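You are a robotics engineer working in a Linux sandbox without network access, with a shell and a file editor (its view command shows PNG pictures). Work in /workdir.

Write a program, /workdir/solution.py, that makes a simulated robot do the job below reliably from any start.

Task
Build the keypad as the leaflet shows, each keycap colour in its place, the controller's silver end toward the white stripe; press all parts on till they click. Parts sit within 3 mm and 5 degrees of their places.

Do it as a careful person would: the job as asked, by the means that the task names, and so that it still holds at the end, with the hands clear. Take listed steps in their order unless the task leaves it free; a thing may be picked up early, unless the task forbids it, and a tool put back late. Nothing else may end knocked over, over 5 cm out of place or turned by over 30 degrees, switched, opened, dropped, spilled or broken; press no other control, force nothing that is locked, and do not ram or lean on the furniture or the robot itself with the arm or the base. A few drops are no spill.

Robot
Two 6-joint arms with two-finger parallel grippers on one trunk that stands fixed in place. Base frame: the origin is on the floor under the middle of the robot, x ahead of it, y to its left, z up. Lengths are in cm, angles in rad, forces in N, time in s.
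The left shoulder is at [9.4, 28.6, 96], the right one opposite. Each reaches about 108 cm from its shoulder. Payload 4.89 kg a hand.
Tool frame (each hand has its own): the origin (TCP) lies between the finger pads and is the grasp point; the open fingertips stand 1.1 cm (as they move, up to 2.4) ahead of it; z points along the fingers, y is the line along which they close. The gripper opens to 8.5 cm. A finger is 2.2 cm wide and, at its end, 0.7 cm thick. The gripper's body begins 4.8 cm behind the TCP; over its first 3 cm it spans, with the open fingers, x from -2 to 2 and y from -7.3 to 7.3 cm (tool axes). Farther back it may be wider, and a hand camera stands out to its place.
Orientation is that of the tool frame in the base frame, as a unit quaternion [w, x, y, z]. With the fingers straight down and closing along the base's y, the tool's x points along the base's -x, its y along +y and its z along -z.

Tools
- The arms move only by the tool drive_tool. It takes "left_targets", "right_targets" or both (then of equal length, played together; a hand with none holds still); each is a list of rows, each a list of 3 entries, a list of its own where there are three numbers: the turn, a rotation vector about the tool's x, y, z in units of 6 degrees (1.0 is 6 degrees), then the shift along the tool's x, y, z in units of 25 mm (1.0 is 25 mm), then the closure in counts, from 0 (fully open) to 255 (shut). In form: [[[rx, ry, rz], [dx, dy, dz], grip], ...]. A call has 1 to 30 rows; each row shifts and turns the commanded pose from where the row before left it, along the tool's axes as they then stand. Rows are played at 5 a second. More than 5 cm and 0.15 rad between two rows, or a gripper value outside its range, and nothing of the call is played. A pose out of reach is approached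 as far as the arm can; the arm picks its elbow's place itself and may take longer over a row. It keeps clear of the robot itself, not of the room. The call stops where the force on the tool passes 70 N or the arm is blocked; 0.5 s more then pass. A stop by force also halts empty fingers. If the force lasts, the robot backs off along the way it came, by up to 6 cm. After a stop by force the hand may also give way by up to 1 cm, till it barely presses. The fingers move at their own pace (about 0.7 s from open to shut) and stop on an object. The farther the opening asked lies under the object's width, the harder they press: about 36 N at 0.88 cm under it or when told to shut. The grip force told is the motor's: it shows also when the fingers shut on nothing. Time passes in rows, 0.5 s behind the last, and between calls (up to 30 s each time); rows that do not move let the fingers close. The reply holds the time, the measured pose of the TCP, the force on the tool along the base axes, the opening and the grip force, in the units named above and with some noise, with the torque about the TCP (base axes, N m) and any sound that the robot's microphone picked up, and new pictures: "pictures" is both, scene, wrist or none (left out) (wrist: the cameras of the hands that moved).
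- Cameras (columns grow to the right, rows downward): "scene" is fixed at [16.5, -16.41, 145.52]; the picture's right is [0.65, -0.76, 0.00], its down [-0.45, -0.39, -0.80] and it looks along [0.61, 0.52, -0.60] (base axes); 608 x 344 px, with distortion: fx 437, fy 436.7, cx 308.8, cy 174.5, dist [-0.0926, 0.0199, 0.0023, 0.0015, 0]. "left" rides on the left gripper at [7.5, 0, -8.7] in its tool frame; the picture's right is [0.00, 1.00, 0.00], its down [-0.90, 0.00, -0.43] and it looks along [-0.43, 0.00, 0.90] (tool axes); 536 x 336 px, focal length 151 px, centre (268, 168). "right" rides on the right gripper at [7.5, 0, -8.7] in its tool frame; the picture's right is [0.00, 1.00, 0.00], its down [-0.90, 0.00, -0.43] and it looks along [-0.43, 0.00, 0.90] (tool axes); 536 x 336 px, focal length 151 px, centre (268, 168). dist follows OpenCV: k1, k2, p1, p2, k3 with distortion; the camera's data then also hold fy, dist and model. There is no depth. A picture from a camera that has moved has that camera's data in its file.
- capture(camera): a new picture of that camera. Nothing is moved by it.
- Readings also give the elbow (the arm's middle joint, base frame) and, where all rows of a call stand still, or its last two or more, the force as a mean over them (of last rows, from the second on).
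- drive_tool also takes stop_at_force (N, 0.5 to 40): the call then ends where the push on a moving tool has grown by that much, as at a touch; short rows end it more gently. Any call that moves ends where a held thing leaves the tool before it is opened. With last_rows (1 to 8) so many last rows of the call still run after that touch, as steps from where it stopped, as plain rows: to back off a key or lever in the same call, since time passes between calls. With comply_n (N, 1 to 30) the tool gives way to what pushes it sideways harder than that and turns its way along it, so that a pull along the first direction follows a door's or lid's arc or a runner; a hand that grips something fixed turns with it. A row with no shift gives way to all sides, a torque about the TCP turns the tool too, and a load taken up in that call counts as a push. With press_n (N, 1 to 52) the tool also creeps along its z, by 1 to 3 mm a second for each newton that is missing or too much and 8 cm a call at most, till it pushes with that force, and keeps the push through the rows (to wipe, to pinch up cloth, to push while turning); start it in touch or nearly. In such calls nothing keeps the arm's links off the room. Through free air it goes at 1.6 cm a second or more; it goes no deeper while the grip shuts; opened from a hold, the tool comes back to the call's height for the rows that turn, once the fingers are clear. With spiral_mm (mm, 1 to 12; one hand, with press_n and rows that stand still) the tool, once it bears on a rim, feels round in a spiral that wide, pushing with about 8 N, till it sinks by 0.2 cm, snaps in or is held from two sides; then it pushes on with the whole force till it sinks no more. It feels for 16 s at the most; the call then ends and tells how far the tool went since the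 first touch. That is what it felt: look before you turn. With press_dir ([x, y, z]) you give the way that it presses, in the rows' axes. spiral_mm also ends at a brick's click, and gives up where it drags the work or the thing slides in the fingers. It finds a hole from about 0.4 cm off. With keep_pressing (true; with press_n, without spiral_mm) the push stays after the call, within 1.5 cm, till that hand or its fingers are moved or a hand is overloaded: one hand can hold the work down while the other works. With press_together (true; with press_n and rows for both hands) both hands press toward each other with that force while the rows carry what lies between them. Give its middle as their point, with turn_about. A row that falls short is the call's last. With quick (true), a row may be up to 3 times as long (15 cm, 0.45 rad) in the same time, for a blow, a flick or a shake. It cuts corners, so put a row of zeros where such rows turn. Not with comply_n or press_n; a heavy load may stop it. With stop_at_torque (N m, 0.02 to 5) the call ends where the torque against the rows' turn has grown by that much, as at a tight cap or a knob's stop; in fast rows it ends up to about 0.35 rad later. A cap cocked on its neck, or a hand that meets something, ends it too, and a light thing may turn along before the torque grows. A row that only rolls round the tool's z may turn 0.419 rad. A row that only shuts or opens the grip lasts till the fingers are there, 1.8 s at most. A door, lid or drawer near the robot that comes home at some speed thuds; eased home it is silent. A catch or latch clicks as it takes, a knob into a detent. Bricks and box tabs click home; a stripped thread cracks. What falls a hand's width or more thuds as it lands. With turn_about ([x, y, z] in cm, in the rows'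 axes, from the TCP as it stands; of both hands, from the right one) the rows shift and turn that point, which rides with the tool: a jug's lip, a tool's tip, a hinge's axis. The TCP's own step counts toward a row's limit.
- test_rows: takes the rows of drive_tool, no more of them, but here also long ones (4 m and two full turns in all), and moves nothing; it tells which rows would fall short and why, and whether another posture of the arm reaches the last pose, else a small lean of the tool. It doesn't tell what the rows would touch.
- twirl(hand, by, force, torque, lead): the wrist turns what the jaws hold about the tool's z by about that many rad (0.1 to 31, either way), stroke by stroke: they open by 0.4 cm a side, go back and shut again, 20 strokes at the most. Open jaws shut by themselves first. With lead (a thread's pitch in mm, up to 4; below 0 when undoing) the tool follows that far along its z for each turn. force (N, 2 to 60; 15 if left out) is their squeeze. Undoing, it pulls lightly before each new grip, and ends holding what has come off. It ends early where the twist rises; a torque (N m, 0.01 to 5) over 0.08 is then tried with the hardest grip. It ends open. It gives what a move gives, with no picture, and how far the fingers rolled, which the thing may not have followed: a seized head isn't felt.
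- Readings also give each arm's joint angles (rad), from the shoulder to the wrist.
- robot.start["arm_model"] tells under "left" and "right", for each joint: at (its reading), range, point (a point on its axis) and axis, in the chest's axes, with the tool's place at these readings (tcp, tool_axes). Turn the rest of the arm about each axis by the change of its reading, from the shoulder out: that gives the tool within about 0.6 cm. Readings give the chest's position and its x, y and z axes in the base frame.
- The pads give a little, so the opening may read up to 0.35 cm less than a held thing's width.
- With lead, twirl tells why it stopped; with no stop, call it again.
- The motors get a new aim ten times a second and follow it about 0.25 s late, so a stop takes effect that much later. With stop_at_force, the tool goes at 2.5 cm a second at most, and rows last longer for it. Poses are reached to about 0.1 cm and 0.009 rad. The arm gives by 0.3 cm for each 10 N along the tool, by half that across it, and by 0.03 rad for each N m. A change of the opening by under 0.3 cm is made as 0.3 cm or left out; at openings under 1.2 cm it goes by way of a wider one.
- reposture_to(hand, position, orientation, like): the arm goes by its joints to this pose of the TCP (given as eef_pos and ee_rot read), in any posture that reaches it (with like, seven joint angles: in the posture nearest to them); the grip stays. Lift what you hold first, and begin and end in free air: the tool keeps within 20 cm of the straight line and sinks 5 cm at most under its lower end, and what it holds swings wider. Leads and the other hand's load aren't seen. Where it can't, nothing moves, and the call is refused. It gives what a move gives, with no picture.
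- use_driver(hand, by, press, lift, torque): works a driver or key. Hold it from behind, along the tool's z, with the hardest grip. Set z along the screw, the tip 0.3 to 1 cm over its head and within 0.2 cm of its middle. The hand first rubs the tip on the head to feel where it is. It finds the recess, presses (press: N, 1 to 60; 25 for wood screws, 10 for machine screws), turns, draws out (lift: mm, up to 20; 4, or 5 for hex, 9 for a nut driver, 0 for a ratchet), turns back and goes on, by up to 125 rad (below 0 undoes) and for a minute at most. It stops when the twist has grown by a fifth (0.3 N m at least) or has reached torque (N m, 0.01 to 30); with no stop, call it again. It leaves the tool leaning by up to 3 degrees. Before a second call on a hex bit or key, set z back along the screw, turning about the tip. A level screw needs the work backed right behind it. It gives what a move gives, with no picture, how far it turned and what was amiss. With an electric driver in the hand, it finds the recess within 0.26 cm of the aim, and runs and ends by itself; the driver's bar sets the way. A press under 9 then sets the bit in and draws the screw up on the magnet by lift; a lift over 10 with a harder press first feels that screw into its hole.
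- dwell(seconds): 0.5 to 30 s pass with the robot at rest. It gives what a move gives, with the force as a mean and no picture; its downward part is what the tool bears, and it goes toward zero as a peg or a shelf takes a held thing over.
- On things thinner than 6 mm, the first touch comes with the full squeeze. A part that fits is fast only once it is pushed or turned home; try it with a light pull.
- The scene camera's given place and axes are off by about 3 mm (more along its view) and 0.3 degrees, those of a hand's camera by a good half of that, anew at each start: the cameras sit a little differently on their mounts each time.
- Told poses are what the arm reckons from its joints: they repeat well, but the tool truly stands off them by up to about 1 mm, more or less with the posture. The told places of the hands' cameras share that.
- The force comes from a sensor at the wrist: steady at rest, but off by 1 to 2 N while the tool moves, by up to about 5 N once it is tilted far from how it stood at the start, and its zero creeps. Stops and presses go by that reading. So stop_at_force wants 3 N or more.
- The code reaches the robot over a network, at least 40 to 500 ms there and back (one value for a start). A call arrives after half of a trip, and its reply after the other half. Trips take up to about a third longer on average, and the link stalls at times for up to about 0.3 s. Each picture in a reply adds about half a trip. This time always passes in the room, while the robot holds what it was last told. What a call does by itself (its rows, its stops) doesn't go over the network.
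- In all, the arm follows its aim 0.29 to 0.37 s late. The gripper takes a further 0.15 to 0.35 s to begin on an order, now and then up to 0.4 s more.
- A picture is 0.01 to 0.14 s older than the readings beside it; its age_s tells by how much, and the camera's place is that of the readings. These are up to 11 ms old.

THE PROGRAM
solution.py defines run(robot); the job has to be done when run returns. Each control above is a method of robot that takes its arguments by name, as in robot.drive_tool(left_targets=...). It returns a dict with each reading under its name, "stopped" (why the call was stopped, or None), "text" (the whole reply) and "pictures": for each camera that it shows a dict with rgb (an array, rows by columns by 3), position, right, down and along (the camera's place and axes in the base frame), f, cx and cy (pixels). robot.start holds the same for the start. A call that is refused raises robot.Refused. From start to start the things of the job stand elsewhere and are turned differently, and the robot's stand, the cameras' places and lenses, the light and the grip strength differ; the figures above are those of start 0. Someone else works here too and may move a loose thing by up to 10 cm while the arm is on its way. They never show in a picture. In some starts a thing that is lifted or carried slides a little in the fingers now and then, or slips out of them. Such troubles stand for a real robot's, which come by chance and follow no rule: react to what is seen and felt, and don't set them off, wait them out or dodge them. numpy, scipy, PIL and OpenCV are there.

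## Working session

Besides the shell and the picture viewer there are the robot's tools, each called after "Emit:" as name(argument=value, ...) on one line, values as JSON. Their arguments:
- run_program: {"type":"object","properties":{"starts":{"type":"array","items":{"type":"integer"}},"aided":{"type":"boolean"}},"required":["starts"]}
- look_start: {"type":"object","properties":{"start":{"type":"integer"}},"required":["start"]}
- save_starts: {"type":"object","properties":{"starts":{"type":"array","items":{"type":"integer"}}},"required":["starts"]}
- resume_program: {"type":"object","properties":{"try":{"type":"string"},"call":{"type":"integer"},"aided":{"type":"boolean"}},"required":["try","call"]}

Start 0 reads:
clock: 0.0
left_eef_pos: [56.63, 40.87, 104.17]
left_ee_rot: [0.0, 0.001, 1.0, 0.0]
left_contact_force: [0.0, 0.0, 0.0]
left_ft_torque: [0.0, 0.0, 0.0]
left_width: 8.52
left_finger_force: 0.1
left_joint angles: [-0.246, 0.023, 0.0, 1.81, 1.833, 1.571, -0.246]
left_elbow: [7.1, 41.6, 138.52]
right_eef_pos: [55.79, -5.2, 103.26]
right_ee_rot: [0.0, 0.001, 1.0, 0.0]
right_contact_force: [0.0, 0.0, 0.0]
right_ft_torque: [0.0, 0.0, 0.0]
right_width: 8.52
right_finger_force: 0.0
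right_joint angles: [0.419, 0.295, 0.0, 1.511, 1.806, 1.571, 0.419]
right_elbow: [17.0, -36.32, 136.7]
chest position: [-0.01, 0.01, 96.0]
chest axes: [[1.0, -0.0004, 0.0], [0.0004, 1.0, 0.0], [0.0, 0.0, 1.0]]
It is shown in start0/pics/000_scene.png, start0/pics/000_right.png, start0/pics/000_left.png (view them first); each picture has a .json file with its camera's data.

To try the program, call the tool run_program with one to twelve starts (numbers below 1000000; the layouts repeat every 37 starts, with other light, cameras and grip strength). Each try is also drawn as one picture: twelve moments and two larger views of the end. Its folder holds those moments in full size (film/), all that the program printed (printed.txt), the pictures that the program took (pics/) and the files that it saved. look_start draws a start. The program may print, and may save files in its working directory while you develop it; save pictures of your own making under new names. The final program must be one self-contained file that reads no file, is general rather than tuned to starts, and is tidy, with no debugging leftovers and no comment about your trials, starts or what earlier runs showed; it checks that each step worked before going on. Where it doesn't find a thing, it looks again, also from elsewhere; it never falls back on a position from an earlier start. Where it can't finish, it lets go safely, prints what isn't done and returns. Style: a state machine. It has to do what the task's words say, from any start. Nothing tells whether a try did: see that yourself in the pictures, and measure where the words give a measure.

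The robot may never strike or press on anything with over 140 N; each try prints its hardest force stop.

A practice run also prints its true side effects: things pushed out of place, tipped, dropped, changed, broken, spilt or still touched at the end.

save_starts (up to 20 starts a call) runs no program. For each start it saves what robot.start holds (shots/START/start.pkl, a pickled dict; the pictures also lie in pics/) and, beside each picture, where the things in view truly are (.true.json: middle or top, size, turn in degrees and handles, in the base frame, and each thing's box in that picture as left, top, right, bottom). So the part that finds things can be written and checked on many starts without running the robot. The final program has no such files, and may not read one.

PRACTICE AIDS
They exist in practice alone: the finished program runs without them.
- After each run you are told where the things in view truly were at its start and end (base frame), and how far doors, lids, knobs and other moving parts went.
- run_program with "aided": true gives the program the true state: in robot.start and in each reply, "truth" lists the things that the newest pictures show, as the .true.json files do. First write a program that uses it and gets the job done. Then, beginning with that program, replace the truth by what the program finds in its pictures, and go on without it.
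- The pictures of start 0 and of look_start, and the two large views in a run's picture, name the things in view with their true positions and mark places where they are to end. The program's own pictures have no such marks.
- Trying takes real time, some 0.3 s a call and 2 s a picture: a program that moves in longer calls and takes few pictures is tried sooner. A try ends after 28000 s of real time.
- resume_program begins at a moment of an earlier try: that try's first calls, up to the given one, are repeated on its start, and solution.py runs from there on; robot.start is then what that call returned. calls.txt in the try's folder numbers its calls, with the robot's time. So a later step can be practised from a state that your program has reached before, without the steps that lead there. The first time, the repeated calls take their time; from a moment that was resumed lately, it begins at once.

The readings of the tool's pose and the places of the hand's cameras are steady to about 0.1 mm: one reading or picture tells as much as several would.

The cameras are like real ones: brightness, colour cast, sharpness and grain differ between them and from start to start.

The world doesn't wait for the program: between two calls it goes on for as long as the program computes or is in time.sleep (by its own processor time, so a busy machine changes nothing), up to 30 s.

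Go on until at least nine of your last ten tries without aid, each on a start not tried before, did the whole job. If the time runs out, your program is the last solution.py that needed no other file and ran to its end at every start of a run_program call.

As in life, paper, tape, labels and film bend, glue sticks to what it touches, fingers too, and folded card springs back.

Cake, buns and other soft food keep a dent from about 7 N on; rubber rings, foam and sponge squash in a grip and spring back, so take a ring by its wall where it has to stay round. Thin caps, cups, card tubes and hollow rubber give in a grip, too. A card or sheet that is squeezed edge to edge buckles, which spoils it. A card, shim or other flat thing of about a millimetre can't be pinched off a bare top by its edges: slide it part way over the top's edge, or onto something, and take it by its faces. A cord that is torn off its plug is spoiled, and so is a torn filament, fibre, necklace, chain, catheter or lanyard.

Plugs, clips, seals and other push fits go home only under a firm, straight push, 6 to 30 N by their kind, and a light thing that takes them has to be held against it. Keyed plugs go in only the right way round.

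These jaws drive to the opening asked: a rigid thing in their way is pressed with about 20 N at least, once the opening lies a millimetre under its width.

```bash
cd /workdir; ls -laR . | head -50; for f in start0/pics/*.json; do echo $f; cat $f; echo; done; nproc; free -g; python3 -V
```

```text
.:
total 16
drwxr-xr-x  4 agent agent 4096 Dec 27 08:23 .
drwxr-xr-x 22 root  root  4096 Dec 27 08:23 ..
drwxr-xr-x  2 agent agent 4096 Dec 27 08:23 pics
drwxr-xr-x  3 agent agent 4096 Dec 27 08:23 start0

./pics:
total 8
drwxr-xr-x 2 agent agent 4096 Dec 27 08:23 .
drwxr-xr-x 4 agent agent 4096 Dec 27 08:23 ..

./start0:
total 12
drwxr-xr-x 3 agent agent 4096 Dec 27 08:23 .
drwxr-xr-x 4 agent agent 4096 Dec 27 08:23 ..
drwxr-xr-x 2 agent agent 4096 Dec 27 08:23 pics

./start0/pics:
total 792
drwxr-xr-x 2 agent agent   4096 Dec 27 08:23 .
drwxr-xr-x 3 agent agent   4096 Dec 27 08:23 ..
-rw-r--r-- 1 agent agent    195 Jan  1  1970 000_left.json
-rw-r--r-- 1 agent agent 207607 Jan  1  1970 000_left.png
-rw-r--r-- 1 agent agent    195 Jan  1  1970 000_right.json
-rw-r--r-- 1 agent agent 293859 Jan  1  1970 000_right.png
-rw-r--r-- 1 agent agent    272 Jan  1  1970 000_scene.json
-rw-r--r-- 1 agent agent 283198 Jan  1  1970 000_scene.png
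start0/pics/000_left.json
{"position": [49.16, 40.89, 112.89], "right": [0.0002, 1.0, -0.0005], "down": [0.9032, -0.0001, 0.4292], "along": [0.4292, -0.0006, -0.9032], "f": 151.1, "cx": 268.0, "cy": 168.0, "age_s": 0.033}
start0/pics/000_right.json
{"position": [48.26, -5.11, 111.95], "right": [0.0005, 1.0, -0.0005], "down": [0.9035, -0.0003, 0.4285], "along": [0.4285, -0.0006, -0.9035], "f": 151.1, "cx": 268.0, "cy": 168.0, "age_s": 0.034}
start0/pics/000_scene.json
{"position": [16.5, -16.41, 145.52], "right": [0.6479, -0.7617, 0.0], "down": [-0.4548, -0.3868, -0.8022], "along": [0.611, 0.5198, -0.597], "f": 437.0, "cx": 308.8, "cy": 174.5, "fy": 436.7, "dist": [-0.0926, 0.0199, 0.0023, 0.0015, 0], "model": "radial", "age_s": 0.015}
2
               total        used        free      shared  buff/cache   available
Mem:               3           0           3           0           0           3
Swap:              0           0           0
Python 3.13.15
```

View /workdir/start0/pics/000_scene.png

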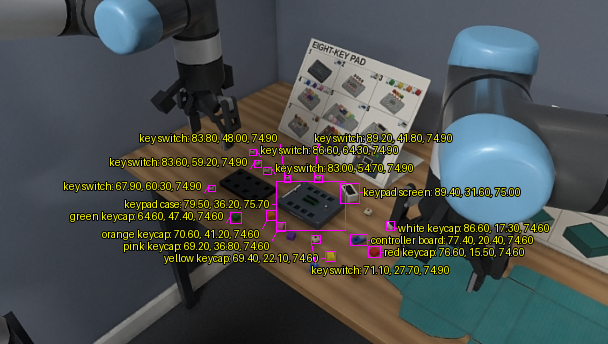

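View /workdir/start0/pics/000_right.png

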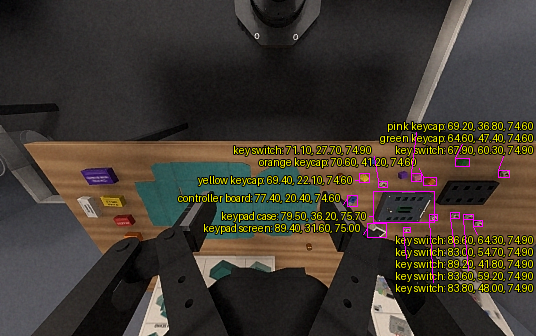

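View /workdir/start0/pics/000_left.png

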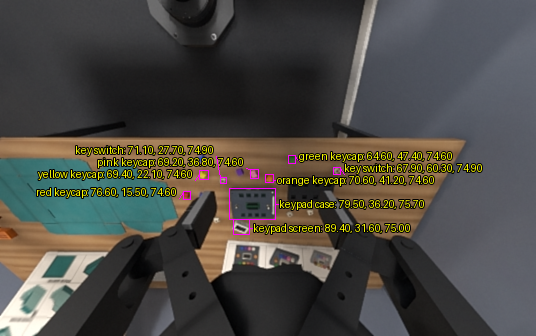

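Emit:
save_starts(starts=[0,1,2,3,4,5,6,7,8,9,10,11,12,13,14,15,16,17,18,19])

```text
shots/0: start.pkl, pics/000_scene.true.json, pics/000_right.true.json, pics/000_left.true.json
shots/1: start.pkl, pics/000_scene.true.json, pics/000_right.true.json, pics/000_left.true.json
shots/2: start.pkl, pics/000_scene.true.json, pics/000_right.true.json, pics/000_left.true.json
shots/3: start.pkl, pics/000_scene.true.json, pics/000_right.true.json, pics/000_left.true.json
shots/4: start.pkl, pics/000_scene.true.json, pics/000_right.true.json, pics/000_left.true.json
shots/5: start.pkl, pics/000_scene.true.json, pics/000_right.true.json, pics/000_left.true.json
shots/6: start.pkl, pics/000_scene.true.json, pics/000_right.true.json, pics/000_left.true.json
shots/7: start.pkl, pics/000_scene.true.json, pics/000_right.true.json, pics/000_left.true.json
shots/8: start.pkl, pics/000_scene.true.json, pics/000_right.true.json, pics/000_left.true.json
shots/9: start.pkl, pics/000_scene.true.json, pics/000_right.true.json, pics/000_left.true.json
shots/10: start.pkl, pics/000_scene.true.json, pics/000_right.true.json, pics/000_left.true.json
shots/11: start.pkl, pics/000_scene.true.json, pics/000_right.true.json, pics/000_left.true.json
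shots/12: start.pkl, pics/000_scene.true.json, pics/000_right.true.json, pics/000_left.true.json
shots/13: start.pkl, pics/000_scene.true.json, pics/000_right.true.json, pics/000_left.true.json
shots/14: start.pkl, pics/000_scene.true.json, pics/000_right.true.json, pics/000_left.true.json
shots/15: start.pkl, pics/000_scene.true.json, pics/000_right.true.json, pics/000_left.true.json
shots/16: start.pkl, pics/000_scene.true.json, pics/000_right.true.json, pics/000_left.true.json
shots/17: start.pkl, pics/000_scene.true.json, pics/000_right.true.json, pics/000_left.true.json
shots/18: start.pkl, pics/000_scene.true.json, pics/000_right.true.json, pics/000_left.true.json
shots/19: start.pkl, pics/000_scene.true.json, pics/000_right.true.json, pics/000_left.true.json
```

Emit:
save_starts(starts=[20,21,22,23,24,25,26,27,28,29,30,31,32,33,34,35,36])

```text
shots/20: start.pkl, pics/000_scene.true.json, pics/000_right.true.json, pics/000_left.true.json
shots/21: start.pkl, pics/000_scene.true.json, pics/000_right.true.json, pics/000_left.true.json
shots/22: start.pkl, pics/000_scene.true.json, pics/000_right.true.json, pics/000_left.true.json
shots/23: start.pkl, pics/000_scene.true.json, pics/000_right.true.json, pics/000_left.true.json
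shots/24: start.pkl, pics/000_scene.true.json, pics/000_right.true.json, pics/000_left.true.json
shots/25: start.pkl, pics/000_scene.true.json, pics/000_right.true.json, pics/000_left.true.json
shots/26: start.pkl, pics/000_scene.true.json, pics/000_right.true.json, pics/000_left.true.json
shots/27: start.pkl, pics/000_scene.true.json, pics/000_right.true.json, pics/000_left.true.json
shots/28: start.pkl, pics/000_scene.true.json, pics/000_right.true.json, pics/000_left.true.json
shots/29: start.pkl, pics/000_scene.true.json, pics/000_right.true.json, pics/000_left.true.json
shots/30: start.pkl, pics/000_scene.true.json, pics/000_right.true.json, pics/000_left.true.json
shots/31: start.pkl, pics/000_scene.true.json, pics/000_right.true.json, pics/000_left.true.json
shots/32: start.pkl, pics/000_scene.true.json, pics/000_right.true.json, pics/000_left.true.json
shots/33: start.pkl, pics/000_scene.true.json, pics/000_right.true.json, pics/000_left.true.json
shots/34: start.pkl, pics/000_scene.true.json, pics/000_right.true.json, pics/000_left.true.json
shots/35: start.pkl, pics/000_scene.true.json, pics/000_right.true.json, pics/000_left.true.json
shots/36: start.pkl, pics/000_scene.true.json, pics/000_right.true.json, pics/000_left.true.json
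```

```bash
cd /workdir; ls -R shots/0; cat shots/0/pics/000_scene.true.json; echo; cat shots/0/pics/000_right.true.json; echo; python3 -c "
import pickle
d=pickle.load(open('shots/0/start.pkl','rb'))
for k,v in d.items():
    if k=='pictures':
        for c,p in v.items(): print(c,{kk:(vv if kk!='rgb' else vv.shape) for kk,vv in p.items()})
    else: print(k,v)
"; pip list 2>/dev/null
```

```text
shots/0:
pics
start.pkl

shots/0/pics:
000_left.json
000_left.png
000_left.true.json
000_right.json
000_right.png
000_right.true.json
000_scene.json
000_scene.png
000_scene.true.json
{"time_s": 0.0, "things": [{"name": "keypad case", "centre": [79.5, 36.2, 75.7], "size": [13.6, 10.8, 3.4], "yaw": -90.0, "tilt": 0, "foot_top_z": [74.0, 77.4], "box": [276, 181, 345, 230]}, {"name": "controller board", "centre": [77.4, 20.4, 74.6], "size": [3.4, 1.9, 1.2], "yaw": 158.0, "tilt": 0, "foot_top_z": [74.0, 75.2], "box": [350, 234, 367, 245]}, {"name": "keypad screen", "centre": [89.4, 31.6, 75.0], "size": [4.8, 3.0, 1.9], "yaw": 60.0, "tilt": 0, "foot_top_z": [74.0, 75.9], "box": [340, 183, 359, 203]}, {"name": "key switch", "centre": [86.6, 64.3, 74.9], "size": [1.6, 1.6, 1.8], "yaw": 115.0, "tilt": 0, "foot_top_z": [74.0, 75.8], "box": [249, 149, 256, 155]}, {"name": "red keycap", "centre": [76.6, 15.5, 74.6], "size": [1.8, 1.8, 1.2], "yaw": -104.0, "tilt": 0, "foot_top_z": [74.0, 75.2], "box": [368, 246, 380, 257]}, {"name": "key switch", "centre": [67.9, 60.3, 74.9], "size": [1.6, 1.6, 1.8], "yaw": 37.0, "tilt": 0, "foot_top_z": [74.0, 75.8], "box": [208, 185, 215, 191]}, {"name": "orange keycap", "centre": [70.6, 41.2, 74.6], "size": [1.8, 1.8, 1.2], "yaw": -26.0, "tilt": 0, "foot_top_z": [74.0, 75.2], "box": [266, 210, 276, 220]}, {"name": "key switch", "centre": [83.0, 54.7, 74.9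], "size": [1.6, 1.6, 1.8], "yaw": -157.0, "tilt": 0, "foot_top_z": [74.0, 75.8], "box": [263, 167, 271, 174]}, {"name": "yellow keycap", "centre": [69.4, 22.1, 74.6], "size": [1.8, 1.8, 1.2], "yaw": 139.0, "tilt": 0, "foot_top_z": [74.0, 75.2], "box": [325, 251, 335, 261]}, {"name": "key switch", "centre": [89.2, 41.8, 74.9], "size": [1.6, 1.6, 1.8], "yaw": 96.0, "tilt": 0, "foot_top_z": [74.0, 75.8], "box": [314, 175, 322, 182]}, {"name": "green keycap", "centre": [64.6, 47.4, 74.6], "size": [1.8, 1.8, 1.2], "yaw": -3.0, "tilt": 0, "foot_top_z": [74.0, 75.2], "box": [230, 212, 241, 223]}, {"name": "key switch", "centre": [83.6, 59.2, 74.9], "size": [1.6, 1.6, 1.8], "yaw": 4.0, "tilt": 0, "foot_top_z": [74.0, 75.8], "box": [254, 160, 261, 167]}, {"name": "white keycap", "centre": [86.6, 17.3, 74.6], "size": [1.8, 1.8, 1.2], "yaw": 176.0, "tilt": 0, "foot_top_z": [74.0, 75.2], "box": [386, 221, 394, 230]}, {"name": "key switch", "centre": [83.8, 48.0, 74.9], "size": [1.6, 1.6, 1.8], "yaw": -54.0, "tilt": 0, "foot_top_z": [74.0, 75.8], "box": [284, 175, 290, 182]}, {"name": "pink keycap", "centre": [69.2, 36.8, 74.6], "size": [1.8, 1.8, 1.2], "yaw": 26.0, "tilt": 0, "foot_top_z": [74.0, 75.2], "box": [276, 222, 285, 231]}, {"name": "key switch", "centre": [71.1, 27.7, 74.9], "size": [1.6, 1.6, 1.8], "yaw": 162.0, "tilt": 0, "foot_top_z": [74.0, 75.8], "box": [311, 235, 320, 243]}]}
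{"time_s": 0.0, "things": [{"name": "keypad case", "centre": [79.5, 36.2, 75.7], "size": [13.6, 10.8, 3.4], "yaw": -90.0, "tilt": 0, "foot_top_z": [74.0, 77.4], "box": [373, 191, 434, 222]}, {"name": "controller board", "centre": [77.4, 20.4, 74.6], "size": [3.4, 1.9, 1.2], "yaw": 158.0, "tilt": 0, "foot_top_z": [74.0, 75.2], "box": [347, 195, 357, 206]}, {"name": "keypad screen", "centre": [89.4, 31.6, 75.0], "size": [4.8, 3.0, 1.9], "yaw": 60.0, "tilt": 0, "foot_top_z": [74.0, 75.9], "box": [367, 223, 386, 237]}, {"name": "key switch", "centre": [86.6, 64.3, 74.9], "size": [1.6, 1.6, 1.8], "yaw": 115.0, "tilt": 0, "foot_top_z": [74.0, 75.8], "box": [473, 220, 482, 226]}, {"name": "red keycap", "centre": [76.6, 15.5, 74.6], "size": [1.8, 1.8, 1.2], "yaw": -104.0, "tilt": 0, "foot_top_z": [74.0, 75.2]}, {"name": "key switch", "centre": [67.9, 60.3, 74.9], "size": [1.6, 1.6, 1.8], "yaw": 37.0, "tilt": 0, "foot_top_z": [74.0, 75.8], "box": [498, 170, 509, 177]}, {"name": "orange keycap", "centre": [70.6, 41.2, 74.6], "size": [1.8, 1.8, 1.2], "yaw": -26.0, "tilt": 0, "foot_top_z": [74.0, 75.2], "box": [423, 177, 436, 185]}, {"name": "key switch", "centre": [83.0, 54.7, 74.9], "size": [1.6, 1.6, 1.8], "yaw": -157.0, "tilt": 0, "foot_top_z": [74.0, 75.8], "box": [450, 212, 459, 218]}, {"name": "yellow keycap", "centre": [69.4, 22.1, 74.6], "size": [1.8, 1.8, 1.2], "yaw": 139.0, "tilt": 0, "foot_top_z": [74.0, 75.2], "box": [359, 173, 369, 182]}, {"name": "key switch", "centre": [89.2, 41.8, 74.9], "size": [1.6, 1.6, 1.8], "yaw": 96.0, "tilt": 0, "foot_top_z": [74.0, 75.8], "box": [403, 227, 410, 232]}, {"name": "green keycap", "centre": [64.6, 47.4, 74.6], "size": [1.8, 1.8, 1.2], "yaw": -3.0, "tilt": 0, "foot_top_z": [74.0, 75.2], "box": [455, 158, 469, 166]}, {"name": "key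 switch", "centre": [83.6, 59.2, 74.9], "size": [1.6, 1.6, 1.8], "yaw": 4.0, "tilt": 0, "foot_top_z": [74.0, 75.8], "box": [463, 214, 473, 219]}, {"name": "white keycap", "centre": [86.6, 17.3, 74.6], "size": [1.8, 1.8, 1.2], "yaw": 176.0, "tilt": 0, "foot_top_z": [74.0, 75.2]}, {"name": "key switch", "centre": [83.8, 48.0, 74.9], "size": [1.6, 1.6, 1.8], "yaw": -54.0, "tilt": 0, "foot_top_z": [74.0, 75.8], "box": [429, 214, 437, 220]}, {"name": "pink keycap", "centre": [69.2, 36.8, 74.6], "size": [1.8, 1.8, 1.2], "yaw": 26.0, "tilt": 0, "foot_top_z": [74.0, 75.2], "box": [411, 173, 421, 181]}, {"name": "key switch", "centre": [71.1, 27.7, 74.9], "size": [1.6, 1.6, 1.8], "yaw": 162.0, "tilt": 0, "foot_top_z": [74.0, 75.8], "box": [378, 181, 387, 187]}]}
stopped None
text clock: 0.0
left_eef_pos: [56.63, 40.87, 104.17]
left_ee_rot: [0.0, 0.001, 1.0, 0.0]
left_contact_force: [0.0, 0.0, 0.0]
left_ft_torque: [0.0, 0.0, 0.0]
left_width: 8.52
left_finger_force: 0.1
left_joint angles: [-0.246, 0.023, 0.0, 1.81, 1.833, 1.571, -0.246]
left_elbow: [7.1, 41.6, 138.52]
right_eef_pos: [55.79, -5.2, 103.26]
right_ee_rot: [0.0, 0.001, 1.0, 0.0]
right_contact_force: [0.0, 0.0, 0.0]
right_ft_torque: [0.0, 0.0, 0.0]
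right_width: 8.52
right_finger_force: 0.0
right_joint angles: [0.419, 0.295, 0.0, 1.511, 1.806, 1.571, 0.419]
right_elbow: [17.0, -36.32, 136.7]
chest position: [-0.01, 0.01, 96.0]
chest axes: [[1.0, -0.0004, 0.0], [0.0004, 1.0, 0.0], [0.0, 0.0, 1.0]]
clock 0.0
left_eef_pos [56.63, 40.87, 104.17]
left_ee_rot [0.0, 0.001, 1.0, 0.0]
left_contact_force [0.0, 0.0, 0.0]
left_ft_torque [0.0, 0.0, 0.0]
left_width 8.52
left_finger_force 0.1
left_joint angles [-0.246, 0.023, 0.0, 1.81, 1.833, 1.571, -0.246]
left_elbow [7.1, 41.6, 138.52]
right_eef_pos [55.79, -5.2, 103.26]
right_ee_rot [0.0, 0.001, 1.0, 0.0]
right_contact_force [0.0, 0.0, 0.0]
right_ft_torque [0.0, 0.0, 0.0]
right_width 8.52
right_finger_force 0.0
right_joint angles [0.419, 0.295, 0.0, 1.511, 1.806, 1.571, 0.419]
right_elbow [17.0, -36.32, 136.7]
chest position [-0.01, 0.01, 96.0]
chest axes [[1.0, -0.0004, 0.0], [0.0004, 1.0, 0.0], [0.0, 0.0, 1.0]]
scene {'position': array([ 16.5 , -16.41, 145.52]), 'right': array([ 0.6479, -0.7617,  0.    ]), 'down': array([-0.4548, -0.3868, -0.8022]), 'along': array([ 0.611 ,  0.5198, -0.597 ]), 'f': 437.0, 'cx': 308.8, 'cy': 174.5, 'fy': 436.7, 'dist': array([-0.0926,  0.0199,  0.0023,  0.0015,  0.    ]), 'model': 'radial', 'age_s': 0.015, 'rgb': (344, 608, 3)}
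right {'position': array([ 48.26,  -5.11, 111.95]), 'right': array([ 5.e-04,  1.e+00, -5.e-04]), 'down': array([ 9.035e-01, -3.000e-04,  4.285e-01]), 'along': array([ 4.285e-01, -6.000e-04, -9.035e-01]), 'f': 151.1, 'cx': 268.0, 'cy': 168.0, 'age_s': 0.034, 'rgb': (336, 536, 3)}
left {'position': array([ 49.16,  40.89, 112.89]), 'right': array([ 2.e-04,  1.e+00, -5.e-04]), 'down': array([ 9.032e-01, -1.000e-04,  4.292e-01]), 'along': array([ 4.292e-01, -6.000e-04, -9.032e-01]), 'f': 151.1, 'cx': 268.0, 'cy': 168.0, 'age_s': 0.033, 'rgb': (336, 536, 3)}
arm_model {'left': {'at': [-0.24609, 0.02234, 0.0, 1.80956, 1.83225, 1.5708, -0.24662], 'range': [[-2.96706, 2.96706], [-1.65806, 1.95477], [0.0, 0.0], [0.03491, 2.86234], [-1.15192, 4.76475], [-2.96706, 2.96706], [-3.05433, 3.05433]], 'point': [[6.0, 42.0, 0.0], [9.36, 28.62, 0.0], [9.36, 28.62, 0.0], [7.09, 41.55, 42.49], [43.82, 50.78, 32.37], [46.92, 38.46, 32.37], [56.62, 40.9, 22.37]], 'axis': [[0.0, 0.0, -1.0], [-0.2436, 0.9699, 0.0], [0.0, 0.0, 0.0], [-0.2436, 0.9699, 0.0], [0.2436, -0.9699, 0.0], [0.9699, 0.2436, 0.0002], [-0.0002, 0.0, 1.0]], 'slides': [False, False, False, False, False, False, False], 'tcp': [56.62, 40.9, 8.16], 'tool_axes': [[-1.0, 0.0005, -0.0002], [0.0005, 1.0, 0.0], [0.0002, 0.0, -1.0]]}, 'right': {'at': [0.41853, 0.29531, 0.0, 1.51215, 1.80694, 1.57045, 0.41923], 'range': [[-2.96706, 2.96706], [-1.65806, 1.95477], [0.0, 0.0], [0.03491, 2.86234], [-1.15192, 4.76475], [-2.96706, 2.96706], [-3.05433, 3.05433]], 'point': [[6.0, -42.0, 0.0], [0.39, -29.39, 0.0], [0.39, -29.39, 0.0], [17.02, -36.33, 40.66], [51.84, -20.84, 31.47], [46.67, -9.24, 31.47], [55.81, -5.17, 21.46]], 'axis': [[0.0, 0.0, 1.0], [-0.4065, 0.9137, 0.0], [0.0, 0.0, 0.0], [-0.4065, 0.9137, 0.0], [0.4065, -0.9137, 0.0], [-0.9137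, -0.4065, 0.0005], [-0.0006, 0.0, -1.0]], 'slides': [False, False, False, False, False, False, False], 'tcp': [55.8, -5.17, 7.26], 'tool_axes': [[-1.0, 0.0006, 0.0006], [0.0006, 1.0, 0.0], [-0.0006, 0.0, -1.0]]}}
```

```bash
cd /workdir; mkdir -p v tools; cat > tools/up.py <<'E'
import sys,cv2
# up.py in out scale [x0 y0 x1 y1]
im=cv2.imread(sys.argv[1]); s=float(sys.argv[3])
if len(sys.argv)>4:
    x0,y0,x1,y1=map(int,sys.argv[4:8]); im=im[y0:y1,x0:x1]
cv2.imwrite(sys.argv[2],cv2.resize(im,None,fx=s,fy=s,interpolation=cv2.INTER_CUBIC))
E
python3 tools/up.py shots/0/pics/000_scene.png v/a.png 4.5 190 25 450 280
python3 -c "
import cv2,numpy as np
for k in range(0,36,12):
    ims=[cv2.imread(f'shots/{i}/pics/000_scene.png') for i in range(k,k+12)]
    ims=[cv2.resize(i,(608,344)) for i in ims]
    for j,i in enumerate(ims): cv2.putText(i,str(k+j),(5,20),0,0.7,(0,255,255),2)
    cv2.imwrite(f'v/sheet{k}.png',np.vstack([np.hstack(ims[r*3:r*3+3]) for r in range(4)]))
"; python3 -c "
import numpy,scipy,cv2,PIL;print(numpy.__version__,scipy.__version__,cv2.__version__,PIL.__version__)"
```

```text
2.3.5 1.16.1 4.12.0 12.3.0
```

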